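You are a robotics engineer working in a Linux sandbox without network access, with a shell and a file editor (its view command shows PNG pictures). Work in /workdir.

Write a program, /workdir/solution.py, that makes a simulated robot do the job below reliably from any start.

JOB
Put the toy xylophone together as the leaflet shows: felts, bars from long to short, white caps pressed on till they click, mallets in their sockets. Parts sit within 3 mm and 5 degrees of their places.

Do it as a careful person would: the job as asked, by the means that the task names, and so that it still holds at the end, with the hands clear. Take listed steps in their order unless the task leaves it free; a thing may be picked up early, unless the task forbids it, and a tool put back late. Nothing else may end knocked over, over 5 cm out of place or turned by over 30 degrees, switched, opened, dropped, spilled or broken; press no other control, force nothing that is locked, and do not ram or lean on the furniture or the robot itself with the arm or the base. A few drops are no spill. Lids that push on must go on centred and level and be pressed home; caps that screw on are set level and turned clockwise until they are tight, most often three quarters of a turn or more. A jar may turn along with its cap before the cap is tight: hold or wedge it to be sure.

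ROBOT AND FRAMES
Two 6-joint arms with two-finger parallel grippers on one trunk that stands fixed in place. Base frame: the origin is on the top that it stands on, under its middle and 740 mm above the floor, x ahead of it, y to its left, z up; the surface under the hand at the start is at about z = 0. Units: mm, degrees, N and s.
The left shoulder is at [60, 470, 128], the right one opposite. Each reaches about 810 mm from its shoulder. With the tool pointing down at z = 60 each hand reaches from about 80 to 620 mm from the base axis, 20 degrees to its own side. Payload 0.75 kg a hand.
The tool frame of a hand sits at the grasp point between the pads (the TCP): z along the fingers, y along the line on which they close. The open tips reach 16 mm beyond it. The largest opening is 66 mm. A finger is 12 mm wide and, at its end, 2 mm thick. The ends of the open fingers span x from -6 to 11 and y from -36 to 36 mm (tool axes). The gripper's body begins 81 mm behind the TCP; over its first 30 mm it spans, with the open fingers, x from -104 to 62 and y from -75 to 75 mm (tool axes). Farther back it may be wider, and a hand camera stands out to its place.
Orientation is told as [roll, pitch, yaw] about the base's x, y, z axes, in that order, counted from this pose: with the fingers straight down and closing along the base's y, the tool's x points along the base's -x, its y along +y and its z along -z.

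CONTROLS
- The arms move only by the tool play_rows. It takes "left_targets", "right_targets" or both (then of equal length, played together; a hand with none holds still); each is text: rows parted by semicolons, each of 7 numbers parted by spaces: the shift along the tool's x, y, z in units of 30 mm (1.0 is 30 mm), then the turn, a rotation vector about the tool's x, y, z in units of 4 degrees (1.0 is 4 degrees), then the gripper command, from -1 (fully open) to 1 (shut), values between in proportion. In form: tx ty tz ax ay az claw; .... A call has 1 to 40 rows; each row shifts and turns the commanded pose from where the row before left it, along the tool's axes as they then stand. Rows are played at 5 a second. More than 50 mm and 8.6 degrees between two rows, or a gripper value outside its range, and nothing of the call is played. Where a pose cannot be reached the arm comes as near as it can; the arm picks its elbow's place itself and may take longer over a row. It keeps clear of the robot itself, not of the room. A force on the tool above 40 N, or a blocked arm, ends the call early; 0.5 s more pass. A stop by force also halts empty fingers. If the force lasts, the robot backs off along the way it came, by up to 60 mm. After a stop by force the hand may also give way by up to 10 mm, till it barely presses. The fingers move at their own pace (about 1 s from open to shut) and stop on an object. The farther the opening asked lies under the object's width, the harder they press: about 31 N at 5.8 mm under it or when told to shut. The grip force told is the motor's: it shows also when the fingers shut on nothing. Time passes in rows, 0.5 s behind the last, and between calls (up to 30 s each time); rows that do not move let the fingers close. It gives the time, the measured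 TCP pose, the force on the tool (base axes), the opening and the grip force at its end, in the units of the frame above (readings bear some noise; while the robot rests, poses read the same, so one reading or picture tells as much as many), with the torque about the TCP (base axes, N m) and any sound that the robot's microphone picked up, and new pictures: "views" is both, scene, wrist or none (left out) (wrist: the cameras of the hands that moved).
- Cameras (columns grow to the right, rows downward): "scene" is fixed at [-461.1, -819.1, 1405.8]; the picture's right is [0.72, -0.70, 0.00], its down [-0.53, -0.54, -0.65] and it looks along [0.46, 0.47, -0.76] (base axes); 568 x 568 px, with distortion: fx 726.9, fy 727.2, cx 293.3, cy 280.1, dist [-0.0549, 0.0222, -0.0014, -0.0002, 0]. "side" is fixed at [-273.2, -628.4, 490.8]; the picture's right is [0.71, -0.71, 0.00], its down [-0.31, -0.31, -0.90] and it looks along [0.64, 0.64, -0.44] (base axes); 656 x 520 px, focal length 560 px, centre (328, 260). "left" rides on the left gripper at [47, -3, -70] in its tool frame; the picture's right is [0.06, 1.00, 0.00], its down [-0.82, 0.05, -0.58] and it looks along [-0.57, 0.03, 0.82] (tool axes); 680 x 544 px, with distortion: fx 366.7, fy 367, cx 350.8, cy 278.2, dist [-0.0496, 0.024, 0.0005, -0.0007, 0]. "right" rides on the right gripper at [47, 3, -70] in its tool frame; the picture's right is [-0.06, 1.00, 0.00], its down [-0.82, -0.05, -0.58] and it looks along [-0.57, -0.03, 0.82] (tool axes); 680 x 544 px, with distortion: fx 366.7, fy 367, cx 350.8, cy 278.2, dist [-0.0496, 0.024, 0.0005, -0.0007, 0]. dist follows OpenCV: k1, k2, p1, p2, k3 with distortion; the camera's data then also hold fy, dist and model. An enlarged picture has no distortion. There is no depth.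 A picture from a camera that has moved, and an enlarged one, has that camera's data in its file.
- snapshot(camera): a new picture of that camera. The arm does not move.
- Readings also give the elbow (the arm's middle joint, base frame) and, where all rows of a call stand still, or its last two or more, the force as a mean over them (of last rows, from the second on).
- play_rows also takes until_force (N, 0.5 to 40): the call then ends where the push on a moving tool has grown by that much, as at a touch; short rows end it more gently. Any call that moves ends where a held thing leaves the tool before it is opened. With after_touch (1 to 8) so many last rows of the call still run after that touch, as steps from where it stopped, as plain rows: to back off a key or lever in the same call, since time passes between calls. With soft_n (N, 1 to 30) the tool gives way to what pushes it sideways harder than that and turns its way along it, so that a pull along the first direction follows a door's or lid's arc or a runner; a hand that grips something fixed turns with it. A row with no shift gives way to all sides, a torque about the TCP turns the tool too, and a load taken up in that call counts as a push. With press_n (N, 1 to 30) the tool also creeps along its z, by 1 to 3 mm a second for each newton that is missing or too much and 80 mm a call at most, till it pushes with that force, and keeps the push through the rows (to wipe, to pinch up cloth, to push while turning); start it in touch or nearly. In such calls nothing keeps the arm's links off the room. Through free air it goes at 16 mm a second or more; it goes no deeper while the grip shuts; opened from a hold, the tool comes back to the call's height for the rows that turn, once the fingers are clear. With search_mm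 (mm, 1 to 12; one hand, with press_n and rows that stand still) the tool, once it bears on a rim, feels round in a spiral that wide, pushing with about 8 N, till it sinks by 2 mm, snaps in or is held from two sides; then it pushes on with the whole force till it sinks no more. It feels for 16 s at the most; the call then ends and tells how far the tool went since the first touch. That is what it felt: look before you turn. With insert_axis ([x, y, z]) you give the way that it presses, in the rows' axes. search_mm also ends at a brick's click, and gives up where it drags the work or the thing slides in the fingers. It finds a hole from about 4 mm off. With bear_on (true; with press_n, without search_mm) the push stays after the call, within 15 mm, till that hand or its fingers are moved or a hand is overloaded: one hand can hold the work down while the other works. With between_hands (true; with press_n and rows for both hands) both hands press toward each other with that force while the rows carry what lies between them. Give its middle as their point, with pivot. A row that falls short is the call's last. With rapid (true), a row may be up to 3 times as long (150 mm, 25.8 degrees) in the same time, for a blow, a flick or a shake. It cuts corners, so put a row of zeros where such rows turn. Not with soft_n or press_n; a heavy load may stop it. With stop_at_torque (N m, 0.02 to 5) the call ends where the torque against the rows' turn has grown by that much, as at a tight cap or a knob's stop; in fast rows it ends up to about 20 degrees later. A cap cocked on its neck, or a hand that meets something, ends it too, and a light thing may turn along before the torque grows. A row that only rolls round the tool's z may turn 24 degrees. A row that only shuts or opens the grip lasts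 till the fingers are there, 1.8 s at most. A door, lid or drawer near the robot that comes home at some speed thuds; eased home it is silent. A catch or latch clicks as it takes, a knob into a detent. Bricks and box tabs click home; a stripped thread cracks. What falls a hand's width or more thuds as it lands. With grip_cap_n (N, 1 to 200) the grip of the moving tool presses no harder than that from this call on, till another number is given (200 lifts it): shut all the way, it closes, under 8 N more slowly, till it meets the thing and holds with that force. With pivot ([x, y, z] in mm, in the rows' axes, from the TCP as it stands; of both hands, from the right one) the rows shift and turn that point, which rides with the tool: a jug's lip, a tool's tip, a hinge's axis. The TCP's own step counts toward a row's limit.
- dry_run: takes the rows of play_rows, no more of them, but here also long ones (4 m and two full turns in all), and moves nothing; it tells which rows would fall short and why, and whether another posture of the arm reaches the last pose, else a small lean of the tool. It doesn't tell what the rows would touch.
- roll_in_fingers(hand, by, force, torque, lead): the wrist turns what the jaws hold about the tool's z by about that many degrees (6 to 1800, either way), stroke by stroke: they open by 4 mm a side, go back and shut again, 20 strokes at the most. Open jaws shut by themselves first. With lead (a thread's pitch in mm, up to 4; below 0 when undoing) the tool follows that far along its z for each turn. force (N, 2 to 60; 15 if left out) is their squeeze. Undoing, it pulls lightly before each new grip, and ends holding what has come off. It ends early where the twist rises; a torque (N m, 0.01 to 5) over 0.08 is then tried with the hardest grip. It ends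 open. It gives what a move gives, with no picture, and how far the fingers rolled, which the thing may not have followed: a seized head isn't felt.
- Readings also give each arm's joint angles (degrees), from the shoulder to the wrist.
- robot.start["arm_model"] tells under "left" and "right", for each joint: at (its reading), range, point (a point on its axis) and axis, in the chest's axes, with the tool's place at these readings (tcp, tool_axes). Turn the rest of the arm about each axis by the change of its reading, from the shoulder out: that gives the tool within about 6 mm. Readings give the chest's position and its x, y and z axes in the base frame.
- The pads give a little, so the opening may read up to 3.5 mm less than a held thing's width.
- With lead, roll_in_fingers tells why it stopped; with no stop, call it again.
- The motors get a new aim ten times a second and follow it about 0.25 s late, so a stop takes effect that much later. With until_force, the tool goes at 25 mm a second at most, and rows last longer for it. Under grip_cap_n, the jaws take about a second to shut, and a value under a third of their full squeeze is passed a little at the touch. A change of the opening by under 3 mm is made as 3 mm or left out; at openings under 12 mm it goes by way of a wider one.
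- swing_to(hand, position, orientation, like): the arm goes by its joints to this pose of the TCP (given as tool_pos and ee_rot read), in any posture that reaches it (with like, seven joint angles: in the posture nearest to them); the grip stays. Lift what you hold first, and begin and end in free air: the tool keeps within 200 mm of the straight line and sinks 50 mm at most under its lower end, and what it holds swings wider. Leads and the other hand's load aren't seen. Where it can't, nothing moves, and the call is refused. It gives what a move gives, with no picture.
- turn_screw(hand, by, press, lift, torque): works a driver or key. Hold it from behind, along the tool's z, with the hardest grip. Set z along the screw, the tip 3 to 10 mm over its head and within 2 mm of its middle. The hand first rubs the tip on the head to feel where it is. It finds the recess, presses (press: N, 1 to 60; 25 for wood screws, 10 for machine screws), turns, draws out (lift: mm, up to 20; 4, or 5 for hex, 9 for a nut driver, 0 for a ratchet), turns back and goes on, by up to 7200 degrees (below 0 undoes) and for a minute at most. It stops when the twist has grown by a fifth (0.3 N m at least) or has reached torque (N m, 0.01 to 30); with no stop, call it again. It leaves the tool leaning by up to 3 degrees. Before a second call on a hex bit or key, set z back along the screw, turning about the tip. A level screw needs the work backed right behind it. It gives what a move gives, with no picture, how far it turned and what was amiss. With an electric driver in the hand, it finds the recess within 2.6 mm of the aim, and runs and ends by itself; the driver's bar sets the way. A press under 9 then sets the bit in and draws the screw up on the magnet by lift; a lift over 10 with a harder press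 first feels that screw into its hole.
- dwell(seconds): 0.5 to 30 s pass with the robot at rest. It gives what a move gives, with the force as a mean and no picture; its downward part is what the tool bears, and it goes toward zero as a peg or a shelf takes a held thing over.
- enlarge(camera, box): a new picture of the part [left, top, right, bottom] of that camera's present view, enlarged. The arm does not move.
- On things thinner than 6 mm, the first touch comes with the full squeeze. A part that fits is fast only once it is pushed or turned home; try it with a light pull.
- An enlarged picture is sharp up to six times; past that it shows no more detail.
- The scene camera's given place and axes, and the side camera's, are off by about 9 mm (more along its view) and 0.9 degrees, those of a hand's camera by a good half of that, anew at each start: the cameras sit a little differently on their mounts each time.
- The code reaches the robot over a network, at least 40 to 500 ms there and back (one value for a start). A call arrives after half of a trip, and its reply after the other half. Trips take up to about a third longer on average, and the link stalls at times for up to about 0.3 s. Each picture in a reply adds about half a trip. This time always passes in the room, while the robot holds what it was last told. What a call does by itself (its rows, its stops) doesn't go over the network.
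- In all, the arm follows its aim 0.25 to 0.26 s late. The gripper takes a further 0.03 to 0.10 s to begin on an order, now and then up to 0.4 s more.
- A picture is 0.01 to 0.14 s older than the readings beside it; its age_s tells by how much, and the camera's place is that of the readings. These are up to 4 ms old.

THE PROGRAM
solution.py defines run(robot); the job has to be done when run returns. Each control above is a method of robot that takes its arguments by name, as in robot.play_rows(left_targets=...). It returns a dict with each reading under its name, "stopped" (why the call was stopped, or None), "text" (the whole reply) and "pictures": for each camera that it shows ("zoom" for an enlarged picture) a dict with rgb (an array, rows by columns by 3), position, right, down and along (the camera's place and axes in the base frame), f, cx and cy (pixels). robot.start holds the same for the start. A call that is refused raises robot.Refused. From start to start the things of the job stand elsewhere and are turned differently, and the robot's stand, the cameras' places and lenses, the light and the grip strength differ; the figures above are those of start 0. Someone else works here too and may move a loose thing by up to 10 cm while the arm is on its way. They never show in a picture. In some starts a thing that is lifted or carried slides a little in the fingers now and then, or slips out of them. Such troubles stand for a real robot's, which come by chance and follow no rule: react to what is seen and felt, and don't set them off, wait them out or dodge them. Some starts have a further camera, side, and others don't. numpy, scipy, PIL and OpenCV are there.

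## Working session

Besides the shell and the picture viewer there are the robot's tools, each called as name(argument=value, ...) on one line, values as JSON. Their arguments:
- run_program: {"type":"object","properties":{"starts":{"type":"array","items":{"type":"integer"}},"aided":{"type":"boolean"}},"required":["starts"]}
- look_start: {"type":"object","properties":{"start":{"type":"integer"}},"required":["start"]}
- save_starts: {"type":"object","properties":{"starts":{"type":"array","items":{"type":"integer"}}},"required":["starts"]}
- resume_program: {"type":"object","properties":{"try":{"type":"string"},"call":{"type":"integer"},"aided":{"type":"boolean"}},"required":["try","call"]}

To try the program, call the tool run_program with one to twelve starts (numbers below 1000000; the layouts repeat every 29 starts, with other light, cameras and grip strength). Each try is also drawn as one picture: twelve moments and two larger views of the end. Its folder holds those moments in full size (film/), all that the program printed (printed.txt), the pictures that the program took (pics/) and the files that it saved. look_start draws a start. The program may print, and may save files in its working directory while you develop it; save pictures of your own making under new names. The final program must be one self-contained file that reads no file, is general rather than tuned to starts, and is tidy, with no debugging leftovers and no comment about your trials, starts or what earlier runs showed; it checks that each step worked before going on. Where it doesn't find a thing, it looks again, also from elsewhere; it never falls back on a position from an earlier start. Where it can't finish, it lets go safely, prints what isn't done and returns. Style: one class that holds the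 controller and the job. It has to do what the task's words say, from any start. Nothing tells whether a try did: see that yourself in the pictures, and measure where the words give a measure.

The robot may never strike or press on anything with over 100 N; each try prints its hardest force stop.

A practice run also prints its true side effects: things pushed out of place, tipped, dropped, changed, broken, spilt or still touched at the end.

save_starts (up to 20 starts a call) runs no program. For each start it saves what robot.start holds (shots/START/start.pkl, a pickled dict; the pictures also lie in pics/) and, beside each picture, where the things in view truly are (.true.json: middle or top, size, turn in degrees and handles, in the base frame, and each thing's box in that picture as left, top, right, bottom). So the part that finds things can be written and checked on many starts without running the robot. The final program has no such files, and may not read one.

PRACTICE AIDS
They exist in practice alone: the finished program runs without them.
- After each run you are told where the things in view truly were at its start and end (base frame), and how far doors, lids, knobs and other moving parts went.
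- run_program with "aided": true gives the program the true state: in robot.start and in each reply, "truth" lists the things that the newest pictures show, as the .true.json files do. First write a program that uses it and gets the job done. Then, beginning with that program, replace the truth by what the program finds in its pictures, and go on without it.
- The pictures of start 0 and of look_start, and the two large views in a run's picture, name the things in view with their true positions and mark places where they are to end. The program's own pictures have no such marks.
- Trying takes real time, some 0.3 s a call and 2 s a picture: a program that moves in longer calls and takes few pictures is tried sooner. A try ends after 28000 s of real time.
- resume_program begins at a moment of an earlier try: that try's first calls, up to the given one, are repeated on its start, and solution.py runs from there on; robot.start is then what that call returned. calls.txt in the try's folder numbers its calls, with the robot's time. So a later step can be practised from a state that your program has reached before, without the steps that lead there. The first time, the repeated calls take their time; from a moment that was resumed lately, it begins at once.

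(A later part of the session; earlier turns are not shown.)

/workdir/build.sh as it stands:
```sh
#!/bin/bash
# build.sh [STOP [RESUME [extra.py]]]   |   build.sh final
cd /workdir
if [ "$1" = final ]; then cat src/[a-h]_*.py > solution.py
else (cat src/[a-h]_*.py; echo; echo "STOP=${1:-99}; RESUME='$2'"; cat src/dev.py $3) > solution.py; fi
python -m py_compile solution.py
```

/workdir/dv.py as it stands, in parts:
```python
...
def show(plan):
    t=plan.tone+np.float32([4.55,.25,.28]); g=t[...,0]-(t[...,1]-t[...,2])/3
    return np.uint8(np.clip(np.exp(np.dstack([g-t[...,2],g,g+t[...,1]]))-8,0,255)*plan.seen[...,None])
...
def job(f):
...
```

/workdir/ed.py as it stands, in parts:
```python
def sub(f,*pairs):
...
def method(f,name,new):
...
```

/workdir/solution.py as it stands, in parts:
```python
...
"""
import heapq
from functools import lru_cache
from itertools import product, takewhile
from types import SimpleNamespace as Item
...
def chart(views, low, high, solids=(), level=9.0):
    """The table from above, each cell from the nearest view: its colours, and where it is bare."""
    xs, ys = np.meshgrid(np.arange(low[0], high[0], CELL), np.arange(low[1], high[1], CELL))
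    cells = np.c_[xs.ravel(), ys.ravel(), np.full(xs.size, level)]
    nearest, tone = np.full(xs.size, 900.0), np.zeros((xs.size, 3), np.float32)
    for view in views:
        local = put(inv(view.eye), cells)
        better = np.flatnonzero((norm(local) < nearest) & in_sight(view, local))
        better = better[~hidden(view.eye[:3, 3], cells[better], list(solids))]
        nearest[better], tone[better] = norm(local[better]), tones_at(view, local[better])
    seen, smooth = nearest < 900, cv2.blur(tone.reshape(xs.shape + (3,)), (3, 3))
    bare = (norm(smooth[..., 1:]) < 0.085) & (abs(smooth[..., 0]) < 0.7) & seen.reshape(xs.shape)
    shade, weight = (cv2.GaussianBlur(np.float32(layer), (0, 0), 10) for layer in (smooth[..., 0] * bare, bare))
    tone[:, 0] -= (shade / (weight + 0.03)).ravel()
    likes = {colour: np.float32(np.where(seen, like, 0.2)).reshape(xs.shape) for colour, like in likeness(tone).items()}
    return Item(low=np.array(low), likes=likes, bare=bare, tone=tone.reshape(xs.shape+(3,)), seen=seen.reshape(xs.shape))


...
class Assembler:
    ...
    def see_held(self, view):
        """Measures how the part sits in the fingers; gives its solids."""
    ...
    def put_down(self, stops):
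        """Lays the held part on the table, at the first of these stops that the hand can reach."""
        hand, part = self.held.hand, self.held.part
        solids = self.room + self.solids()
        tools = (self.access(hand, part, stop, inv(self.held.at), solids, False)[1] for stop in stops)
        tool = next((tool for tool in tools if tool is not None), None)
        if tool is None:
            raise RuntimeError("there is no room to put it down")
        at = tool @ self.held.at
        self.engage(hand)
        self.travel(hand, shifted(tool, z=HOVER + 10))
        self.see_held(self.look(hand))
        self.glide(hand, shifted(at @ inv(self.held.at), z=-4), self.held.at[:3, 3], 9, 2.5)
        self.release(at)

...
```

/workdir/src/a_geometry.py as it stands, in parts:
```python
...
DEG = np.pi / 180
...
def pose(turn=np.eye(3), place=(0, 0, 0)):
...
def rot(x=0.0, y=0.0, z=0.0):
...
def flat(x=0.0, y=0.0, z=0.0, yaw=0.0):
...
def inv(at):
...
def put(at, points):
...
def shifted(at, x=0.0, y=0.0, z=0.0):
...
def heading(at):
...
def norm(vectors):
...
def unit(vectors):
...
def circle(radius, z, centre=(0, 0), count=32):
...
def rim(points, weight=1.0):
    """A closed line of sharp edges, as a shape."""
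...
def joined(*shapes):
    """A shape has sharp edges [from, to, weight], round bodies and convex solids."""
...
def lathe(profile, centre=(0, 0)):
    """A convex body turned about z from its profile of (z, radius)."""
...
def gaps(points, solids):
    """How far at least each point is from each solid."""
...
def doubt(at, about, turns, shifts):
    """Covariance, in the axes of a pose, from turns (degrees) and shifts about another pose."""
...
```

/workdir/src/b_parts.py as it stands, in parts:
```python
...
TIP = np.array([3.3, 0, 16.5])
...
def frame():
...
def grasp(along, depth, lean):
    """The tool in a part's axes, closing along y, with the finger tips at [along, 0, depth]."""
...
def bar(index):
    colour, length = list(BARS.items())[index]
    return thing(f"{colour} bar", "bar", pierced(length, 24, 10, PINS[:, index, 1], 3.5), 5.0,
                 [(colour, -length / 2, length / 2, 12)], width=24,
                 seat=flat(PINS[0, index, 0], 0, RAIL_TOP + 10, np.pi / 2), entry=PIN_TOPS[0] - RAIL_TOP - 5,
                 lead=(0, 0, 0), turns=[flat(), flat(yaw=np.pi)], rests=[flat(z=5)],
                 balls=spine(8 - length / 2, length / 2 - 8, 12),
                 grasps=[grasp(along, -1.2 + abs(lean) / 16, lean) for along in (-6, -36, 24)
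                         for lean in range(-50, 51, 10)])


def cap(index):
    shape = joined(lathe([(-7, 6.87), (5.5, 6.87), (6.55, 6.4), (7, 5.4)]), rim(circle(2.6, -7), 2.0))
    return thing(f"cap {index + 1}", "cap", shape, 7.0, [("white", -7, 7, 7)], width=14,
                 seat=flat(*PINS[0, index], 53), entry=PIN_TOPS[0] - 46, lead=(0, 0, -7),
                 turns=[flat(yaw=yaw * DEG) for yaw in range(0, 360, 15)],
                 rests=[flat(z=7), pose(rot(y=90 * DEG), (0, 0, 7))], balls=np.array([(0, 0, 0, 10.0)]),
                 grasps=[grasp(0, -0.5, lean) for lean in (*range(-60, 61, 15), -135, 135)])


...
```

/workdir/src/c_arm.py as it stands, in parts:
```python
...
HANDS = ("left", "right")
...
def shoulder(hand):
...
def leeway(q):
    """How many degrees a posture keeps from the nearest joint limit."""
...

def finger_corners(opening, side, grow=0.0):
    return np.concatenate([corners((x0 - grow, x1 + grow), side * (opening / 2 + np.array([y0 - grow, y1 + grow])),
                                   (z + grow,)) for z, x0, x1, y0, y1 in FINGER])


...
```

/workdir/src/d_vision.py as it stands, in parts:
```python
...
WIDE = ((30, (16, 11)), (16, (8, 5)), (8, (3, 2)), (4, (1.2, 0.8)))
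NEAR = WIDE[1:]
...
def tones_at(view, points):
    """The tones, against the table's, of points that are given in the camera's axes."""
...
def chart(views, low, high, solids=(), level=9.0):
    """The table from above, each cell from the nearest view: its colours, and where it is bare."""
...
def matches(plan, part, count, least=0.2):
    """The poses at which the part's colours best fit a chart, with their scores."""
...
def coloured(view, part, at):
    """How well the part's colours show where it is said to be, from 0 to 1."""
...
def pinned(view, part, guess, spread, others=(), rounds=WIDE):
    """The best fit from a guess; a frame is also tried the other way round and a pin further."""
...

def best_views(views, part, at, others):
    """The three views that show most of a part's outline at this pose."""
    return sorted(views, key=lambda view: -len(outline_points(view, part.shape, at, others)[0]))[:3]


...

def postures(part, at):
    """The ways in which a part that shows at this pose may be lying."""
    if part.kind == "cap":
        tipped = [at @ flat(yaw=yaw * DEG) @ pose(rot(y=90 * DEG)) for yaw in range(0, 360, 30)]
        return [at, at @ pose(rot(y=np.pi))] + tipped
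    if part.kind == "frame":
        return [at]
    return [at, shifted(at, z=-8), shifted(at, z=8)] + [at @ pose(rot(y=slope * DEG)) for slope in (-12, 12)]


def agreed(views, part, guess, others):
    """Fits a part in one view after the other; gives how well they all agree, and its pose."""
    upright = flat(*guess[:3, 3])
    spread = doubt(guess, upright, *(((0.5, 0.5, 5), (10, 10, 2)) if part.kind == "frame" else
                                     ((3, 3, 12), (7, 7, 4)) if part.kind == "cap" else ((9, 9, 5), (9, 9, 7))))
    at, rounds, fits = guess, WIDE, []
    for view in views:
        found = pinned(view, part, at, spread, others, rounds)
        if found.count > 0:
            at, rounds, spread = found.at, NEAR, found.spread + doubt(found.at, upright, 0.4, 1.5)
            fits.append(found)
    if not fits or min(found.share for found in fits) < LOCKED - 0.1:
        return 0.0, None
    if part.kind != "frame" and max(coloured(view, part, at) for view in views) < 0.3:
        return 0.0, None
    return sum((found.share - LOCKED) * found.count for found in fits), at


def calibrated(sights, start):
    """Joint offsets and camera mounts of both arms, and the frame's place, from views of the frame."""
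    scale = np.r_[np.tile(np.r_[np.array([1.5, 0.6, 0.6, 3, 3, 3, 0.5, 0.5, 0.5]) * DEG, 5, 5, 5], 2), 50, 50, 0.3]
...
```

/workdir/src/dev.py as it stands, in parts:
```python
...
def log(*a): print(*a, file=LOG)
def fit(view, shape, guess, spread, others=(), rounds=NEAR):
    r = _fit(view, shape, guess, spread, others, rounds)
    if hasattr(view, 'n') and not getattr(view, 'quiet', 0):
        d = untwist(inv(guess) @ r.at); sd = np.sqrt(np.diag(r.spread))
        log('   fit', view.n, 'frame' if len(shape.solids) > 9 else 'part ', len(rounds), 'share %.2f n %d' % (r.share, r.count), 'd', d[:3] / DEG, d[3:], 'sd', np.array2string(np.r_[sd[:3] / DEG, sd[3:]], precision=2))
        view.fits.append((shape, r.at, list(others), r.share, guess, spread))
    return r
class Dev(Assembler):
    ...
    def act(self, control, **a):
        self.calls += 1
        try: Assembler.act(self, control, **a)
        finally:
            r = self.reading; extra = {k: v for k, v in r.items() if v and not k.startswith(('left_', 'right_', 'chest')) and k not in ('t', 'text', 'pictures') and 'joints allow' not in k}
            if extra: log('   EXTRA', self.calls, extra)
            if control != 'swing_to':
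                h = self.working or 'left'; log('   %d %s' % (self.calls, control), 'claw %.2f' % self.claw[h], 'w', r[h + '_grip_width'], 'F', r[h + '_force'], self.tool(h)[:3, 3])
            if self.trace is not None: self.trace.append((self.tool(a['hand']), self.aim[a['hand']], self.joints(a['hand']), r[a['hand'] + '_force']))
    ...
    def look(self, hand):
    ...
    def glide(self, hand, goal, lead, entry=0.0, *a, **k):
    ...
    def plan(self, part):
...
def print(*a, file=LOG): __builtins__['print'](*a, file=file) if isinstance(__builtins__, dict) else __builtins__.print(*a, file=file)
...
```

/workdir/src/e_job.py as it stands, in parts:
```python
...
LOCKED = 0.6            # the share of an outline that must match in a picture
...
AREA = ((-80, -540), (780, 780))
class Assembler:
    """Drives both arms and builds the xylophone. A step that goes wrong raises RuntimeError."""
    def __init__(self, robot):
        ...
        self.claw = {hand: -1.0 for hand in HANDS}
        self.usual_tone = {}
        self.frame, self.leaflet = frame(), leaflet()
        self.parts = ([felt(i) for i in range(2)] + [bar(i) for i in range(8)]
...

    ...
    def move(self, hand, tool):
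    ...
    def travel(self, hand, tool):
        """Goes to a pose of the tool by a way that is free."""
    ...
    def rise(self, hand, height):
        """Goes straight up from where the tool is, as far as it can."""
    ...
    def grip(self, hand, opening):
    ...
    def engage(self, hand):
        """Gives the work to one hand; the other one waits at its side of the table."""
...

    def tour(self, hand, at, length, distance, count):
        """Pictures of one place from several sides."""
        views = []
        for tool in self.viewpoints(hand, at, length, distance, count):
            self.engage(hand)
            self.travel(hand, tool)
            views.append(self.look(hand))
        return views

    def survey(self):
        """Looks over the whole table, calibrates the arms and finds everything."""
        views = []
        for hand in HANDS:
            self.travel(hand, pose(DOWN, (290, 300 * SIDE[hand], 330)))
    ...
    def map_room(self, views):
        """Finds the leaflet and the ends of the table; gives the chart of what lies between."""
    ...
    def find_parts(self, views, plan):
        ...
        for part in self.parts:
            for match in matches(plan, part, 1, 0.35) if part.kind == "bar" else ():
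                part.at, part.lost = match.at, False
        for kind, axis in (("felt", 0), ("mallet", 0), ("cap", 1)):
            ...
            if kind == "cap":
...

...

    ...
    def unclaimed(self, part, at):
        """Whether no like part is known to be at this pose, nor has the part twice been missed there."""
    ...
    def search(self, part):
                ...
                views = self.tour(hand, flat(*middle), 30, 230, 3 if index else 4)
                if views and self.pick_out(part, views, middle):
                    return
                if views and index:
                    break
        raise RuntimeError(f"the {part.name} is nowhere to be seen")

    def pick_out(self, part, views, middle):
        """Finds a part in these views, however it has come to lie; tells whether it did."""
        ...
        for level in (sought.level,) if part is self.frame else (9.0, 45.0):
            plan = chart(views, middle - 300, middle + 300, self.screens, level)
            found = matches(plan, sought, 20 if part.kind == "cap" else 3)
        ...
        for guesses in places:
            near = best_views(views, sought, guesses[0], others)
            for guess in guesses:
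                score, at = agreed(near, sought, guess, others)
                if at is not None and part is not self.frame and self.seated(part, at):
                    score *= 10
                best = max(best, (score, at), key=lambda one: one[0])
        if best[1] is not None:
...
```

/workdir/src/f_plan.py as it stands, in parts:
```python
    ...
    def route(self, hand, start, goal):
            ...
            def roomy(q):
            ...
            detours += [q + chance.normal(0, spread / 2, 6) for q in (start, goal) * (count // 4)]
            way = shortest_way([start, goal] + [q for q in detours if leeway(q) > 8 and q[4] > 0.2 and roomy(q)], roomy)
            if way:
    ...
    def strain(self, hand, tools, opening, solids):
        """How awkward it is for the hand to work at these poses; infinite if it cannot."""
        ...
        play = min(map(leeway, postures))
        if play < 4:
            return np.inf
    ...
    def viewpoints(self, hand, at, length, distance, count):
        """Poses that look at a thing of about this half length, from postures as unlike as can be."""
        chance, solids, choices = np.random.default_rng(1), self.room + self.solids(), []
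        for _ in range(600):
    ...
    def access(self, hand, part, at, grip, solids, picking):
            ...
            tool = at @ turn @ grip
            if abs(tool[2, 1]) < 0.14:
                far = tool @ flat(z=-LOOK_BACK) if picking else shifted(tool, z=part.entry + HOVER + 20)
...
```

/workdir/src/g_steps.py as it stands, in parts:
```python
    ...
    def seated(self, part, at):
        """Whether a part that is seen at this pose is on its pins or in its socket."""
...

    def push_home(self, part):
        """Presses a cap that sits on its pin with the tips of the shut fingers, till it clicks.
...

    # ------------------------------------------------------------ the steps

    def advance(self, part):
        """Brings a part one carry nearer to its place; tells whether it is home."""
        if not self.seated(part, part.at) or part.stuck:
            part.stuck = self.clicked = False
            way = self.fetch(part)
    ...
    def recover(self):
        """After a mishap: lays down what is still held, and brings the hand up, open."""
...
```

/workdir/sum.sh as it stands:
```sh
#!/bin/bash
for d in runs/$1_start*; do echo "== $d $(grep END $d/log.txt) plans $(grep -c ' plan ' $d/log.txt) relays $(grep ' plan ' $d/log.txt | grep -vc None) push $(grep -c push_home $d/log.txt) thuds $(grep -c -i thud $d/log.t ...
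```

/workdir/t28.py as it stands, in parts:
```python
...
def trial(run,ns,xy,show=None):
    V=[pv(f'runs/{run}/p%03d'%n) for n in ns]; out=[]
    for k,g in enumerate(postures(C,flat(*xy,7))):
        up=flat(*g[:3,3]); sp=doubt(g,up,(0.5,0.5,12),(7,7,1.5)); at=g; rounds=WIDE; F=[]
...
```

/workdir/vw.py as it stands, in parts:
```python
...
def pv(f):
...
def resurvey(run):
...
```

View /workdir/v/m.png

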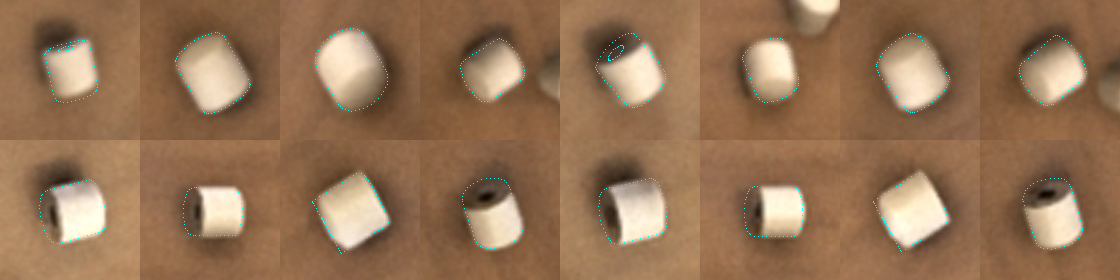

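```bash
cd /workdir && python - <<'E'
from ed import *
sub('b_parts','shape = joined(lathe([(-7, 6.87), (5.5, 6.87), (6.55, 6.4), (7, 5.4)]), rim(circle(2.6, -7), 2.0))','shape = lathe([(-7, 6.87), (5.5, 6.87), (6.55, 6.4), (7, 5.4)])',
'''for along in (-6, -36, 24)
                         for lean in range(-50, 51, 10)])''','''for along in (-6, -36, 24)
                         for lean in range(-50, 51, 10)] + [grasp(along, 0, 0) for along in (-54, -20, 10, 44)])''')
method('d_vision','postures','''
def postures(part, at):
    """The ways in which a part that shows at this pose may be lying."""
    if part.kind == "cap":
        return [at] + [at @ flat(yaw=yaw * DEG) @ pose(rot(y=90 * DEG)) for yaw in range(0, 360, 30)]
    if part.kind == "frame":
        return [at]
    ways = [at, shifted(at, z=-8), shifted(at, z=8)] + [at @ pose(rot(y=slope * DEG)) for slope in (-12, 12)]
    return ways + [shifted(at, z=7) @ pose(rot(x=roll * DEG)) for roll in (-20, 20, 90) if part.kind == "bar"]


def tipped(part, at):
    """Whether a bar or a cap lies on its side at this pose."""
    return part.kind in ("bar", "cap") and abs(at[2, 2]) < 0.6


def hole_shows(fits, end):
    """Above 0 if this end (1 or -1) of a fitted cap has a dark middle, below 0 if it is plain."""
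    contrasts = []
    for view, found in fits:
        to_camera = inv(view.eye) @ found.at
        if -end * to_camera[:3, 2] @ unit(to_camera[:3, 3]) > 0.35:
            inner, outer = (tones_at(view, put(to_camera, circle(radius, 7 * end)))[:, 0] for radius in (1.2, 4.6))
            contrasts.append(np.median(outer) - inner.min() - 0.25)
    return np.mean(contrasts or [0])
''')
method('d_vision','agreed','''
def agreed(views, part, guess, others):
    """Fits a part in one view after the other; gives how well they all agree, and its pose."""
    upright = flat(*guess[:3, 3])
    turns, shifts = dict(frame=((0.5, 0.5, 5), (10, 10, 2)), cap=((1, 1, 12), (7, 7, 3))).get(
        part.kind, ((9, 9, 5), (9, 9, 7)))
    at, spread, rounds, fits = guess, doubt(guess, upright, turns, shifts), WIDE, []
    for view in views:
        found = pinned(view, part, at, spread, others, rounds)
        if found.count > 0:
            at, rounds, spread = found.at, NEAR, found.spread + doubt(found.at, upright, 0.4, 1.5)
            fits.append((view, found))
    if not fits or min(found.share for _, found in fits) < LOCKED - 0.15:
        return 0.0, None
    if part.kind != "frame" and max(coloured(view, part, at) for view in views) < 0.3:
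        return 0.0, None
    if part.kind == "cap" and hole_shows(fits, 1) > hole_shows(fits, -1):
        at = at @ pose(rot(y=np.pi))
    return sum((found.share - LOCKED) * found.count for _, found in fits), at
''')
sub('d_vision','''def best_views(views, part, at, others):
    """The three views that show most of a part's outline at this pose."""''','''def best_views(views, part, at, others, count=3):
    """The views that show most of a part's outline at this pose."""''','others)[0]))[:3]','others)[0]))[:count]')
method('e_job','tour','''
    def tour(self, hand, at, length, distance, count):
        """Pictures of one place from several sides; viewpoints that the arm does not get to are left out."""
        views = []
        for tool in self.viewpoints(hand, at, length, distance, count):
            try:
                self.engage(hand)
                self.travel(hand, tool)
                views.append(self.look(hand))
            except RuntimeError as trouble:
                print(f"on the way to a viewpoint: {trouble}")
        return views
''')
method('e_job','spot','''
    def spot(self, view, part, spread):
        """The part in this picture, at its known pose or else close by; None if it is not there."""
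        others, middle = self.solids(part), part.at[:2, 3]

        def guesses():
            yield from ((part.at, spread, rounds) for rounds in (NEAR, WIDE))
            if not tipped(part, part.at):
                yield from ((part.at @ flat(y=aside), spread, NEAR) for aside in (-8, 8))
                for match in matches(chart([view], middle - 300, middle + 300, self.screens), part, 6):
                    if norm(match.at[:2, 3] - middle) < 130 and self.unclaimed(part, match.at):
                        yield match.at, doubt(match.at, match.at, (1, 1, 4), (8, 8, 3)), WIDE

        for guess, doubts, rounds in guesses():
            found = pinned(view, part, guess, doubts, others, rounds)
            if found.share > LOCKED - 0.08 * tipped(part, guess) and found.count > 25:
                if part is self.frame or tipped(part, guess) or coloured(view, part, found.at) > 0.3:
                    return found
        return None

    def possible(self, part, at):
        """Whether a part can lie at this pose: on the table, inside nothing, and not in mid-air."""
        room = gaps(put(at, part.balls[:, :3]), self.room[:1] + self.screens + self.solids(part))
        return -3 < room.min() < 18 and 0 < room[:, 0].min() and at[0, 3] > AREA[0][0] and (
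            gaps(at[None, :3, 3], self.walls).min() > -50)
''')
sub('e_job','''                if views and self.pick_out(part, views, middle):
                    return
''','''                if views and self.pick_out(part, views, middle):
                    if part.kind == "cap":
                        self.pick_out(part, self.tour(hand, flat(*part.at[:2, 3], -25), 0, 150, 5), part.at[:2, 3], 40)
                    return
''',
'def pick_out(self, part, views, middle):','def pick_out(self, part, views, middle, reach=300):',
'plan = chart(views, middle - 300, middle + 300, self.screens, level)','plan = chart(views, middle - reach, middle + reach, self.screens, level)',
'''            near = best_views(views, sought, guesses[0], others)
            for guess in guesses:
                score, at = agreed(near, sought, guess, others)
                if at is not None and part is not self.frame and self.seated(part, at):
                    score *= 10
''','''            near = best_views(views, sought, guesses[0], others, 5 if part.kind == "cap" else 3)
            for guess in guesses:
                score, at = agreed(near, sought, guess, others)
                if at is not None and part is not self.frame:
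                    score *= 10 if self.seated(part, at) else self.possible(part, at)
''',
'''            for match in matches(plan, part, 1, 0.35) if part.kind == "bar" else ():
                part.at, part.lost = match.at, False''','''            for match in matches(plan, part, 1, 0.05) if part.kind == "bar" else ():
                part.at, part.lost = match.at, bool(match.score < 0.35)''',
'''        self.usual_tone = {}
''','''        self.usual_tone, self.chance = {}, np.random.default_rng(1)
''')
sub('f_plan','chance, solids, choices = np.random.default_rng(1), self.room','chance, solids, choices = self.chance, self.room',
'[q for q in detours if leeway(q) > 8 and q[4] > 0.2 and roomy(q)]','[q for q in detours if unfolded(q) and roomy(q)]',
'if play < 4:','if play < 4 or min(q[1] for q in postures) < -45 * DEG:',
'if abs(tool[2, 1]) < 0.14:','if abs(tool[2, 1]) < (0.55 if picking and part.kind in ("bar", "felt") else 0.14):')
sub('c_arm','''def finger_corners(''','''def unfolded(q):
    """Whether a posture is well within the joints' ranges, with the hand out before the shoulder."""
    return leeway(q) > 8 and q[1] > -45 * DEG and q[4] > 0.2


def finger_corners(''')
sub('g_steps','''    # ------------------------------------------------------------ the steps
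''','''    def topple(self, part):
        """Pushes over a bar that stands on its edge, with the shut fingers."""
        solids, ways = self.room + self.solids(part), []
        for hand, yaw, side, lean in product(HANDS, (0, np.pi), (-1, 1), (0, 25)):
            at = flat(*part.at[:3, 3], heading(part.at) + yaw)
            tools = [at @ flat(y=side * y) @ grasp(0, 5, lean) for y in (-16, -8, 0, 8)]
            fallen = at @ flat(y=side * 17, z=-7)
            room = gaps(put(fallen, part.balls[:, :3]), solids[1:]).min()
            cost = self.strain(hand, tools + [shifted(tools[0], z=70)], 0, solids) + max(0, 16 - room)
            ways.append(Item(cost=cost, hand=hand, tools=tools, fallen=fallen))
        way = min(ways, key=lambda one: one.cost)
        if way.cost == np.inf:
            part.lost = True
            raise RuntimeError("it stands on its edge, out of reach")
        self.engage(way.hand)
        self.travel(way.hand, shifted(way.tools[0], z=70))
        self.grip(way.hand, 0)
        part.at, part.lost = way.fallen, True
        self.glide(way.hand, way.tools[0], TIP)
        for tool in way.tools[1:]:
            self.move(way.hand, tool)
        self.rise(way.hand, 70)
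        self.grip(way.hand, 66)

    # ------------------------------------------------------------ the steps
''','''        if not self.seated(part, part.at) or part.stuck:
''','''        if part.kind == "bar" and tipped(part, part.at):
            self.topple(part)
            return False
        if not self.seated(part, part.at) or part.stuck:
''')
sub('dev',"if hasattr(view, 'n')","if hasattr(view, 'n')","extra = {k: v for k, v in r.items() if v and","extra = {k: v for k, v in r.items() if v and k != 'stops so far' and",
"    def push_home(self, part):","    def topple(self, part): log('  topple', part.name); Assembler.topple(self, part)\n    def push_home(self, part):")
E
cat > t29.py <<'E'
from vw import *
def redo(run,t,i,ns):
    J=job(f'runs/{run}/{t}.pkl'); p=J.parts[i]; p.missed=[]; p.lost=True; V=[pv(f'runs/{run}/p%03d'%n) for n in ns]
    mid=(J.frame.at if p.at is None else p.at)[:2,3]; t0=time.time()
    r=J.pick_out(p,V,mid); print(run,p.name,r,None if p.at is None else (p.at[:3,3],p.at[:3,2]),round(time.time()-t0,1))
    if r and not (p.kind=='bar' and tipped(p,p.at)):
        try: w=J.plan(p); print('   plan',w.hand,round(w.cost,1),w.tool[:3,2],w.stop is not None,round(time.time()-t0,1))
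        except RuntimeError as e: print('  ',e)
redo('030_start46','s12',12,[120,121,122,123]); redo('030_start46','s12',12,[125,126,127,128])
redo('030_start48','s11',11,[101,102,103,104]); redo('030_start48','s11',11,[109,110,111,112])
redo('030_start46','s15',15,[181,182,183,184])
redo('030_start47','s07',7,[93,94,95,96]); redo('030_start47','t0904',7,[150,151,152]); redo('030_start48','t0290',3,[50,51,52,53]); redo('030_start51','t0350',4,[61,62,63,64])
J,V=resurvey('030_start48'); plan=J.map_room(V)
for p in J.parts[2:10]: print(p.name,[(m.at[:2,3],round(m.score,2)) for m in matches(plan,p,2,0.05)])
E
python t29.py 2>&1 | sed 's/array//g; s/np.float32//g'
```

```text
030_start46 cap 3 True (([461.76, 368.73,   5.93]), ([-1.  ,  0.04, -0.  ])) 3.4
   plan left 19.7 [ 0.5  -0.02 -0.87] False 3.7
030_start46 cap 3 True (([463.01, 367.77,   4.9 ]), ([-1.  ,  0.01, -0.01])) 3.3
   plan left 19.0 [ 0.71 -0.01 -0.7 ] False 3.6
030_start48 cap 2 True (([426.  , 386.48,   7.13]), ([-0.02, -1.  , -0.  ])) 3.5
   plan left 14.8 [ 0.01  0.71 -0.7 ] False 3.9
030_start48 cap 2 True (([426.01, 385.88,   6.95]), ([-0.02, -1.  ,  0.  ])) 3.5
   plan left 14.7 [ 0.01  0.71 -0.71] False 3.9
030_start46 cap 6 True (([461.93, 368.27,   5.45]), ([-1.,  0., -0.])) 3.6
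   plan left 17.3 [ 0.71 -0.   -0.7 ] False 4.0
030_start47 blue bar True (([  94.74, -240.04,   10.75]), ([ 0.98, -0.18, -0.03])) 3.5
030_start47 blue bar False (([-101.55,  217.38,   32.58]), ([-0.61,  0.  ,  0.8 ])) 2.4
030_start48 orange bar True (([ 69.96, 227.42,   3.38]), ([ 0.01, -0.01,  1.  ])) 3.5
   plan left 3.6 [-0.01  0.01 -1.  ] False 3.7
030_start51 yellow bar True (([ 223.34, -199.98,    9.03]), ([-0.18, -0.11,  0.98])) 4.2
   plan right 27.4 [ 0.18  0.11 -0.98] True 4.6
red bar [(([ 244., -290.]), (0.97)), (([ 462., -298.]), (0.26))]
orange bar [(([ 72., 226.]), (0.86)), (([198., 120.]), (0.29))]
yellow bar [(([ 360., -266.]), (0.98)), (([ 204., -540.]), (0.21))]
green bar [(([534., 306.]), (0.82)), (([420., -24.]), (0.45))]
teal bar [(([366., 310.]), (0.92)), (([352., 376.]), (0.22))]
blue bar [(([  80., -112.]), (0.96)), (([  98., -120.]), (0.19))]
purple bar [(([278., 514.]), (0.94)), (([278., 534.]), (0.22))]
pink bar [(([ 302., -238.]), (0.97)), (([ 320., -246.]), (0.18))]
```

```bash
cd /workdir && grep "^survey" runs/030_start48/log.txt | sed 's/array//g; s/np.float64//g' | cut -c90-200; grep -A3 "PART 3 " runs/030_start48/log.txt | cut -c1-120; grep -h "^survey" runs/0{27,28,29,30}*/log.txt | grep -o "'[a-z0-9 ]*', 'LOST'"; for d in runs/030_start46 ; do grep -E "^DROP|TROUBLE|pick_out|Error|GIVEUP|on withdrawing" $d/log.txt | grep -v "injected" | sed 's/array//g; s/(the readings.*//; s/  */ /g; s/[()]//g' | cut -c1-110 | tail -n +35 | head -14; done; cat > t30.py <<'E'
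from vw import *
J,V=resurvey('030_start48'); p=J.parts[3]
for name,W in (('pans',V[:14]),('pan+far',V[:14]+V[21:24]+V[31:]),('all',V)):
    plan=J.map_room(W); print(name,len(W),[(m.at[:2,3],round(float(m.score),2)) for m in matches(plan,p,2,0.05)])
    if name=='pan+far': im=show(plan)[300:460,0:160]
cv2.imwrite('v/m.png',cv2.resize(np.hstack([im,show(plan)[300:460,0:160]]),None,fx=2,fy=2))
E
python t30.py
```

```text
[ 244., -290.])), ('orange bar', 'LOST', None), ('yellow bar', '', ([ 360., -266.])), ('green bar', '', ([534.,
PART 3 orange bar call 274 t 381.7 01:32:13
  pick_out orange bar [50, 51, 52, 53] True (array([297.6, -13.3,  21.1]), array([-0. , -0.4,  0.9]))
TROUBLE orange bar call 290 pic 53 neither hand can bring it to its place
orange bar: neither hand can bring it to its place
'orange bar', 'LOST'
 pick_out cap 8 [196, 197, 198, 199] False [233. , 74.6, 7. ], [0., 0., 1.]
 pick_out cap 8 [200, 201, 202, 203] True [248.9, 75.8, 5.3], [-1., -0., 0.]
TROUBLE cap 8 call 1502 pic 203 neither hand can bring it to its place
 pick_out cap 8 [204, 205, 206, 207] True [247.6, 75.2, 7.9], [-1., -0., 0.]
TROUBLE cap 8 call 1524 pic 207 neither hand can bring it to its place
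 pick_out cap 8 [208, 209, 210, 211] True [247.5, 75.2, 7. ], [-1., -0., -0.]
TROUBLE cap 8 call 1545 pic 211 neither hand can bring it to its place
 pick_out cap 8 [212, 213, 214, 215] True [248.9, 75.3, 7.9], [-1., -0., 0.]
TROUBLE cap 8 call 1565 pic 215 neither hand can bring it to its place
 pick_out cap 8 [216, 217, 218, 219] False [248.9, 75.3, 7.9], [-1., -0., 0.]
 pick_out cap 8 [220, 221, 222, 223] True [249. , 76.2, 5. ], [-1., 0., -0.]
TROUBLE cap 8 call 1602 pic 223 neither hand can bring it to its place
 pick_out cap 8 [224, 225, 226, 227] True [247.8, 75. , 7.4], [-1., -0., -0.]
TROUBLE cap 8 call 1624 pic 227 neither hand can bring it to its place
pans 14 [(array([ 76., 224.]), 0.24), (array([ 408., -532.]), 0.2)]
pan+far 20 [(array([ 76., 224.]), 0.24), (array([286., -58.]), 0.15)]
all 34 [(array([ 72., 226.]), 0.86), (array([198., 120.]), 0.29)]
```

```bash
cd /workdir && cat > x_rec.py <<'E'

_Dev = Dev
class Dev(_Dev):
    def survey(self):
        _Dev.survey(self); self.chance = np.random.default_rng(1); self.plan_drop = None
        for p in self.parts: p.missed = []
        self.recover()
E
grep -h "TROUBLE.*injected" runs/030_start47/log.txt runs/030_start48/log.txt runs/030_start46/log.txt runs/030_start51/log.txt | cut -c1-50 | tr '\n' ';'; ./build.sh 8 030_start47/t0606 x_rec.py; ls runs/030_start47/t06*; sed -n '606,607p' runs/030_start47/calls.txt | cut -c1-100
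```

```text
TROUBLE felt 2 call 168 pic 40 injected drop;TROUBLE orange bar call 360 pic 64 injected drop;TROUBLE teal bar call 518 pic 82 injected drop;TROUBLE blue bar call 606 pic 92 injected drop;TROUBLE green bar call 462 pic 70 injected drop;TROUBLE cap 2 call 759 pic 100 injected drop;TROUBLE cap 6 call 1092 pic 147 injected drop;TROUBLE cap 8 call 1270 pic 164 injected drop;TROUBLE mallet 1 call 1393 pic 180 injected drop;TROUBLE felt 1 call 165 pic 39 injected drop;TROUBLE purple bar call 711 pic 97 injected drop;TROUBLE cap 3 call 915 pic 119 injected drop;TROUBLE cap 4 call 1135 pic 161 injected drop;TROUBLE cap 6 call 1314 pic 180 injected drop;TROUBLE cap 8 call 1463 pic 195 injected drop;TROUBLE felt 1 call 129 pic 36 injected drop;TROUBLE felt 2 call 167 pic 42 injected drop;TROUBLE yellow bar call 330 pic 60 injected drop;runs/030_start47/t0606.pkl
606 703.1 s play_rows
607 704.7 s play_rows
```

resume_program(try="030_start47", call=606)

```text
start 47: the program ran to its end; ended at 816 s after 103 calls; force stops 0; side effects: none; picture: runs/031_start47/film.png
truly, at the start (base frame, mm): xylophone frame middle [355.0, 61.0, 28.0], turned -91.0 degrees; felt strip middle [463.0, 36.0, 13.0], turned -90.0 degrees; felt strip middle [511.0, 36.0, 13.0], turned -90.0 degrees; red xylophone bar middle [285.0, -285.0, 5.0], turned -99.0 degrees; orange xylophone bar middle [99.0, 117.0, 5.0], turned 119.0 degrees; yellow xylophone bar middle [178.0, -85.0, 5.0], turned 89.0 degrees; green xylophone bar middle [218.0, 349.0, 5.0], turned -52.0 degrees; teal xylophone bar middle [417.0, 350.0, 5.0], turned -177.0 degrees; blue xylophone bar middle [93.0, -242.0, 5.0], turned 70.0 degrees; purple xylophone bar middle [636.0, 333.0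, 5.0], turned 71.0 degrees; pink xylophone bar middle [353.0, -212.0, 5.0], turned -80.0 degrees; wooden mallet middle [430.0, -281.0, 15.0], turned 165.0 degrees; wooden mallet middle [473.0, -292.0, 15.0], turned -15.0 degrees; pin cap middle [396.0, 400.0, 7.0], turned 106.0 degrees; pin cap middle [357.0, 283.0, 7.0], turned -106.0 degrees; pin cap middle [300.0, 312.0, 7.0], turned 87.0 degrees
truly, at the end (base frame, mm): xylophone frame middle [355.0, 61.0, 28.0], turned -91.0 degrees; felt strip middle [315.0, 75.0, 33.0], turned -88.0 degrees; felt strip middle [396.0, 73.0, 33.0], turned -94.0 degrees; red xylophone bar middle [357.0, 208.0, 40.0], turned 179.0 degrees; orange xylophone bar middle [357.0, 170.0, 40.0], turned 180.0 degrees; yellow xylophone bar middle [357.0, 132.0, 40.0], turned 179.0 degrees; green xylophone bar middle [356.0, 95.0, 40.0], turned 0.0 degrees; teal xylophone bar middle [355.0, 57.0, 40.0], turned -1.0 degrees; blue xylophone bar middle [354.0, 18.0, 40.0], turned 0.0 degrees; purple xylophone bar middle [636.0, 333.0, 5.0], turned 71.0 degrees; pink xylophone bar middle [353.0, -212.0, 5.0], turned -80.0 degrees; wooden mallet middle [430.0, -281.0, 15.0], turned 165.0 degrees; wooden mallet middle [473.0, -292.0, 15.0], turned -15.0 degrees; pin cap middle [396.0, 400.0, 7.0], turned 106.0 degrees; pin cap middle [357.0, 283.0, 7.0], turned -106.0 degrees; pin cap middle [300.0, 312.0, 7.0], turned 87.0 degrees
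done 8
```

```bash
cd /workdir && d=$(ls -d runs/031*); grep -E "PART|END|plan|topple|TROUBLE|pick_out|Error|viewpoint|check" $d/log.txt | sed 's/array//g; s/(the readings.*//; s/  */ /g; s/[()]//g' | cut -c1-120 | head -30; ./build.sh 12 030_start48/t0759 x_rec.py
```

```text
PART 7 blue bar call 610 t 708.2 02:59:12
 pick_out blue bar [93, 94, 95, 96] True [ 94.8, -239.9, 10.7], [-0., 1., -0.]
 topple blue bar
 pick_out blue bar [97, 98, 99, 100] True [ 115.9, -242.8, 3.7], [ 0., -0., 1.]
 plan blue bar right cost 6.6 lean 10 at [ 115.9 -242.8 3.7] stop None
 check blue bar True False
END call 709 done 8
```

resume_program(try="030_start48", call=759)

```text
start 48: the program ran to its end; ended at 1093 s after 80 calls; force stops 0; side effects: none; picture: runs/032_start48/film.png
truly, at the start (base frame, mm): xylophone frame middle [263.0, 36.0, 28.0], turned -87.0 degrees; felt strip middle [375.0, 49.0, 13.0], turned -94.0 degrees; felt strip middle [423.0, 46.0, 13.0], turned -94.0 degrees; red xylophone bar middle [244.0, -293.0, 5.0], turned -96.0 degrees; orange xylophone bar middle [78.0, 225.0, 5.0], turned -101.0 degrees; yellow xylophone bar middle [361.0, -269.0, 5.0], turned -83.0 degrees; green xylophone bar middle [544.0, 301.0, 5.0], turned -92.0 degrees; teal xylophone bar middle [373.0, 307.0, 5.0], turned -65.0 degrees; blue xylophone bar middle [80.0, -115.0, 5.0], turned 82.0 degrees; purple xylophone bar middle [286.0, 512.0, 5.0], turned 17.0 degrees; pink xylophone bar middle [303.0, -242.0, 5.0], turned -97.0 degrees; wooden mallet middle [418.0, -241.0, 15.0], turned 180.0 degrees; wooden mallet middle [462.0, -241.0, 15.0], turned 0.0 degrees; pin cap middle [195.0, 362.0, 7.0], turned 160.0 degrees; pin cap middle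 [439.0, 272.0, 7.0], turned 157.0 degrees; pin cap middle [231.0, 266.0, 7.0], turned -173.0 degrees
truly, at the end (base frame, mm): xylophone frame middle [263.0, 35.0, 28.0], turned -87.0 degrees; felt strip middle [222.0, 48.0, 33.0], turned 96.0 degrees; felt strip middle [304.0, 50.0, 33.0], turned -91.0 degrees; red xylophone bar middle [257.0, 182.0, 40.0], turned 3.0 degrees; orange xylophone bar middle [258.0, 144.0, 40.0], turned -178.0 degrees; yellow xylophone bar middle [259.0, 106.0, 40.0], turned 3.0 degrees; green xylophone bar middle [261.0, 68.0, 40.0], turned -177.0 degrees; teal xylophone bar middle [264.0, 30.0, 40.0], turned -177.0 degrees; blue xylophone bar middle [265.0, -7.0, 40.0], turned 3.0 degrees; purple xylophone bar middle [266.0, -46.0, 40.0], turned 4.0 degrees; pink xylophone bar middle [268.0, -84.0, 40.0], turned 3.0 degrees; wooden mallet middle [418.0, -241.0, 15.0], turned 180.0 degrees; wooden mallet middle [462.0, -241.0, 15.0], turned 0.0 degrees; pin cap middle [439.0, 272.0, 7.0], turned 157.0 degrees; pin cap middle [231.0, 266.0, 7.0], turned -173.0 degrees; pin cap middle [287.0, 304.0, 7.0], turned 165.0 degrees
done 12
```

```bash
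cd /workdir && d=$(ls -d runs/032*); grep -E "PART|END|plan|topple|TROUBLE|pick_out|Error|viewpoint|check|push" $d/log.txt | sed 's/array//g; s/(the readings.*//; s/  */ /g; s/[()]//g' | cut -c1-120 | head -30; ./build.sh 5 030_start51/t0330 x_rec.py
```

```text
PART 11 cap 2 call 763 t 983.6 03:14:04
 pick_out cap 2 [101, 102, 103, 104] True [425.7, 386.2, 7.2], [-1., -0., -0.]
 pick_out cap 2 [105, 106, 107, 108, 109] True [424.8, 387.4, 7.1], [-1., -0., -0.]
 plan cap 2 left cost 15.0 lean 46 at [424.8 387.4 7.1] stop None
 check cap 2 True True
END call 839 done 12
```

resume_program(try="030_start51", call=330)

```text
start 51: the program ran to its end; ended at 505 s after 103 calls; force stops 0; side effects: none; picture: runs/033_start51/film.png
truly, at the start (base frame, mm): xylophone frame middle [355.0, 47.0, 28.0], turned -89.0 degrees; felt strip middle [459.0, 29.0, 13.0], turned -91.0 degrees; felt strip middle [507.0, 29.0, 13.0], turned -91.0 degrees; red xylophone bar middle [178.0, -198.0, 5.0], turned 77.0 degrees; orange xylophone bar middle [272.0, 453.0, 5.0], turned 105.0 degrees; yellow xylophone bar middle [163.0, -355.0, 5.0], turned 175.0 degrees; green xylophone bar middle [172.0, 46.0, 5.0], turned -51.0 degrees; teal xylophone bar middle [119.0, 213.0, 5.0], turned -68.0 degrees; blue xylophone bar middle [191.0, -68.0, 5.0], turned -6.0 degrees; purple xylophone bar middle [476.0, 507.0, 5.0], turned 16.0 degrees; pink xylophone bar middle [276.0, -224.0, 5.0], turned -61.0 degrees; wooden mallet middle [441.0, -290.0, 15.0], turned -176.0 degrees; wooden mallet middle [485.0, -287.0, 15.0], turned 4.0 degrees; pin cap middle [442.0, 303.0, 7.0], turned 152.0 degrees; pin cap middle [236.0, 206.0, 7.0], turned 101.0 degrees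; pin cap middle [245.0, 239.0, 7.0], turned -11.0 degrees
truly, at the end (base frame, mm): xylophone frame middle [355.0, 47.0, 28.0], turned -89.0 degrees; felt strip middle [314.0, 61.0, 33.0], turned -86.0 degrees; felt strip middle [394.0, 61.0, 33.0], turned -93.0 degrees; red xylophone bar middle [353.0, 194.0, 40.0], turned -180.0 degrees; orange xylophone bar middle [353.0, 157.0, 40.0], turned 1.0 degrees; yellow xylophone bar middle [354.0, 119.0, 40.0], turned -179.0 degrees; green xylophone bar middle [172.0, 46.0, 5.0], turned -51.0 degrees; teal xylophone bar middle [119.0, 213.0, 5.0], turned -68.0 degrees; blue xylophone bar middle [191.0, -68.0, 5.0], turned -6.0 degrees; purple xylophone bar middle [476.0, 507.0, 5.0], turned 16.0 degrees; pink xylophone bar middle [276.0, -224.0, 5.0], turned -60.0 degrees; wooden mallet middle [441.0, -290.0, 15.0], turned -176.0 degrees; wooden mallet middle [485.0, -287.0, 15.0], turned 4.0 degrees; pin cap middle [442.0, 303.0, 7.0], turned 152.0 degrees; pin cap middle [236.0, 206.0, 7.0], turned 101.0 degrees; pin cap middle [245.0, 239.0, 7.0], turned -11.0 degrees
done 5
```

```bash
cd /workdir && d=$(ls -d runs/033*); grep -E "PART|END|plan|topple|TROUBLE|pick_out|Error|viewpoint|check|push" $d/log.txt | sed 's/array//g; s/(the readings.*//; s/  */ /g; s/[()]//g' | cut -c1-120 | head -30
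```

```text
PART 4 yellow bar call 333 t 393.6 03:19:39
 pick_out yellow bar [61, 62, 63, 64] True [ 223.1, -200. , 9. ], [-0. , -0.2, 1. ]
 plan yellow bar right cost 27.7 lean 12 at [ 223.1 -200. 9. ] stop [130.5 19.9 5. ]
 plan yellow bar left cost 4.5 lean 0 at [130.5 19.9 5. ] stop None
 check yellow bar True False
END call 433 done 5
```

```bash
cd /workdir && grep -c make_room runs/02[789]*/log.txt runs/030*/log.txt | grep -v ":0"; python - <<'E'
from ed import *
sub('d_vision',', tone=tone.reshape(xs.shape+(3,)), seen=seen.reshape(xs.shape))',')')
sub('a_geometry','import heapq\n','import heapq\nfrom contextlib import suppress\n')
sub('g_steps','''        self.see_held(self.look(hand))
        self.glide(hand, shifted(at @''','''        with suppress(RuntimeError):
            self.see_held(self.look(hand))
        self.glide(hand, shifted(at @''')
E
./build.sh final; awk 'length>118{print FILENAME":"FNR": "$0}' src/[a-h]*.py; python - <<'E'
import ast,re
s=open('/workdir/solution.py').read(); t=ast.parse(s)
names=[n.name for n in ast.walk(t) if isinstance(n,ast.FunctionDef)]+[x.id for n in t.body if isinstance(n,ast.Assign) for x in ast.walk(n.targets[0]) if isinstance(x,ast.Name)]
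print([n for n in names if len(re.findall(r'\b'+n+r'\b',s))<2], len(s.splitlines()))
print([a for a in set(re.findall(r'\b(\w+)=',s)) if len(re.findall(r'\b'+a+r'\b',s))<2])
E
```

```text
runs/028_start30/log.txt:2
runs/028_start43/log.txt:2
runs/028_start53/log.txt:2
runs/029_start36/log.txt:2
runs/029_start38/log.txt:2
runs/029_start39/log.txt:4
runs/029_start42/log.txt:2
runs/029_start72/log.txt:2
runs/030_start46/log.txt:2
src/c_arm.py:127:     return [column((0, 0), (56, 0), (56, 100)), pole] + [column(shoulder(hand)[:2], (62, 0), (62, 165)) for hand in HANDS]
src/d_vision.py:122:     return Item(at=at, eye=view.eye, spread=np.linalg.inv(known), share=weights.sum() / len(points), count=weights.sum())
src/d_vision.py:139:     likes = {colour: np.float32(np.where(seen, like, 0.2)).reshape(xs.shape) for colour, like in likeness(tone).items()}
src/d_vision.py:161:     yaws = np.arange(0, 360 if len(likes) > 1 or part.kind == "frame" else 180, 180 if part.kind == "cap" else 3) * DEG
src/d_vision.py:220:         shares = [fit(view, part.shape, match.at, spread, others).share for view in best_views(views, part, match.at, others)]
src/dev.py:13:         log('   fit', view.n, 'frame' if len(shape.solids) > 9 else 'part ', len(rounds), 'share %.2f n %d' % (r.share, r.count), 'd', d[:3] / DEG, d[3:], 'sd', np.array2string(np.r_[sd[:3] / DEG, sd[3:]], precision=2))
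src/dev.py:22:             r = self.reading; extra = {k: v for k, v in r.items() if v and k != 'stops so far' and not k.startswith(('left_', 'right_', 'chest')) and k not in ('t', 'text', 'pictures') and 'joints allow' not in k}
src/dev.py:25:                 h = self.working or 'left'; log('   %d %s' % (self.calls, control), 'claw %.2f' % self.claw[h], 'w', r[h + '_grip_width'], 'F', r[h + '_force'], self.tool(h)[:3, 3])
src/dev.py:26:             if self.trace is not None: self.trace.append((self.tool(a['hand']), self.aim[a['hand']], self.joints(a['hand']), r[a['hand'] + '_force']))
src/dev.py:30:             d = {k: x for k, x in vars(v).items() if k not in ('soft', 'lab', 'rgb', 'free')}; d['usual'] = self.usual_tone.get(v.hand); d['errors'] = self.errors[v.hand]
src/dev.py:31:             pickle.dump({k: [(vars(f[0]),) + f[1:] for f in x] if k == 'fits' else x for k, x in d.items()}, open('p%03d.pkl' % v.n, 'wb')); cv2.imwrite('p%03d.png' % v.n, v.rgb[:, :, ::-1]); del v.rgb
src/dev.py:41:         v.rgb = np.asarray(got[0]['pictures'][hand]['rgb']); v.n = self.pics; v.fits = []; v.quiet = self.open_table is None; self.last = v
src/dev.py:48:             E = np.array([put(t[0], lead) - put(goal, lead) for t in T]); C = np.array([put(forward(hand, t[1] + self.errors[hand][:6]), lead) - put(goal, lead) for t in T])
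src/dev.py:50:                 i = np.argmin(abs(E[:, 2] - entry)); ang = Rotation.from_matrix(T[i][0][:3, :3] @ goal[:3, :3].T).as_rotvec() / DEG
src/dev.py:51:                 log('   glide', hand, goal[:3, 3], 'entry %.0f end %.1f' % (entry, E[-1, 2]), 'miss', E[i, :2], 'ang', np.array2string(ang, precision=2), 'q', T[i][2] / DEG)
src/dev.py:52:                 log('      z ', E[:, 2]); log('      lag', E[:, 2] - C[:, 2]); log('      xy', norm(E[:, :2])); log('      Fz', np.array([t[3][2] for t in T]))
src/dev.py:55:         w = Assembler.plan(self, part); log('  plan', part.name, w.hand, 'cost %.1f lean %.0f' % (w.cost, np.arccos(-w.tool[2, 2]) / DEG), 'at', part.at[:3, 3], 'stop', None if w.stop is None else w.stop[:3, 3]); return w
src/dev.py:58:         log('calib', n, len(sights), self.frame.at[:2, 3], '%.2f' % (heading(self.frame.at) / DEG), *[np.r_[e[:9] / DEG, e[9:]] for e in self.errors.values()])
src/dev.py:64:         except RuntimeError as e: log('TROUBLE', part.name, 'call', self.calls, 'pic', self.pics, e); self.save('t%04d' % self.calls); raise
src/dev.py:74:         r = Assembler.pick_out(self, part, views, *a); log('  pick_out', part.name, [v.n for v in views], r, None if part.at is None else (part.at[:3, 3], part.at[2, :3]))
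src/dev.py:80:         self.flush(); pickle.dump({k: v for k, v in vars(self).items() if k not in ('robot', 'reading')}, open(name + '.pkl', 'wb'))
src/dev.py:85:         self.save(('s%02d' if step == self.advance else 'm%02d') % i); log('PART', i, part.name, 'call', self.calls, 't', self.reading['t'], time.strftime('%X'))
src/dev.py:90:             for p, f in zip(self.parts, fresh): vars(p).update({k: v for k, v in vars(f).items() if k not in ('at', 'done', 'lost', 'stuck', 'failed', 'missed')})
src/dev.py:91:             self.frame.lost = False; self.screens = own_body() + [self.room[-4]]; self.room = bounds() + own_body() + self.room[-4:]; self.walls = self.room[-3:]
src/dev.py:92:             for p in self.parts + [self.frame]: vars(p).setdefault('stuck', 0); vars(p).setdefault('failed', []); vars(p).setdefault('missed', [])
src/dev.py:94:         Assembler.survey(self); self.save('sur'); log('survey', [(p.name, 'LOST' * p.lost, None if p.at is None else p.at[:2, 3].round()) for p in self.parts], self.room[-3][0, 3], self.room[-2][0, 3])
src/dev.py:95: def print(*a, file=LOG): __builtins__['print'](*a, file=file) if isinstance(__builtins__, dict) else __builtins__.print(*a, file=file)
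src/dev.py:101:     job.save('send'); log('END call', job.calls, 'done', sum(p.done for p in job.parts)); print('done', sum(p.done for p in job.parts), file=sys.stdout)
src/e_job.py:236:             self.screens.append(solid(put(sheet.at, np.r_[corners(ends, (-9, 190), (0,)), corners(ends, (143, 160), (264,))])))
src/e_job.py:253:                 found = true_caps(views, alike[0], matches(plan, alike[0], 20), self.screens + self.solids())[:len(alike)]
src/e_job.py:328:         regions = sorted(np.array(list(product((130, 380, 620), (-380, -130, 130, 420)))), key=lambda xy: norm(xy - last))
src/e_job.py:334:                         self.pick_out(part, self.tour(hand, flat(*part.at[:2, 3], -25), 0, 150, 5), part.at[:2, 3], 40)
src/f_plan.py:64:             if tool[0, 3] > 40 and tool[2, 3] > 150 and self.strain(hand, [tool, shifted(tool, 25, z=-25)], 66, solids) < 6:
src/f_plan.py:68:             chosen.append(max(choices, key=lambda one: min(norm((one[0] - q) * (2, 2, 2, 2, 2, 1)) for q, _ in chosen)))
src/f_plan.py:98:                 down = [(way.cost + self.access(way.hand, part, stop, way.grip, solids, False)[0], way) for way in picks]
src/f_plan.py:101:                     second = min(way.cost + self.access(way.hand, part, stop, way.grip, solids, True)[0] for way in places)
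src/f_plan.py:103:                         best = Item(cost=first + second + 7, hand=pick.hand, grip=pick.grip, tool=pick.tool, stop=stop)
src/f_plan.py:127:             if (gaps(put(at, part.balls[:, :3]), solids[1:]).min(1) - part.balls[:, 3]).min() > 10 and not self.crowded(part, at):
src/g_steps.py:132:                 _, tool = self.access(hand, part, self.seat(part), inv(self.held.at), self.room + self.solids(), False)
['__init__'] 1520
['borderMode', 'borderType', 'orientation', 'keepdims', 'default', 'returnPoints']
```

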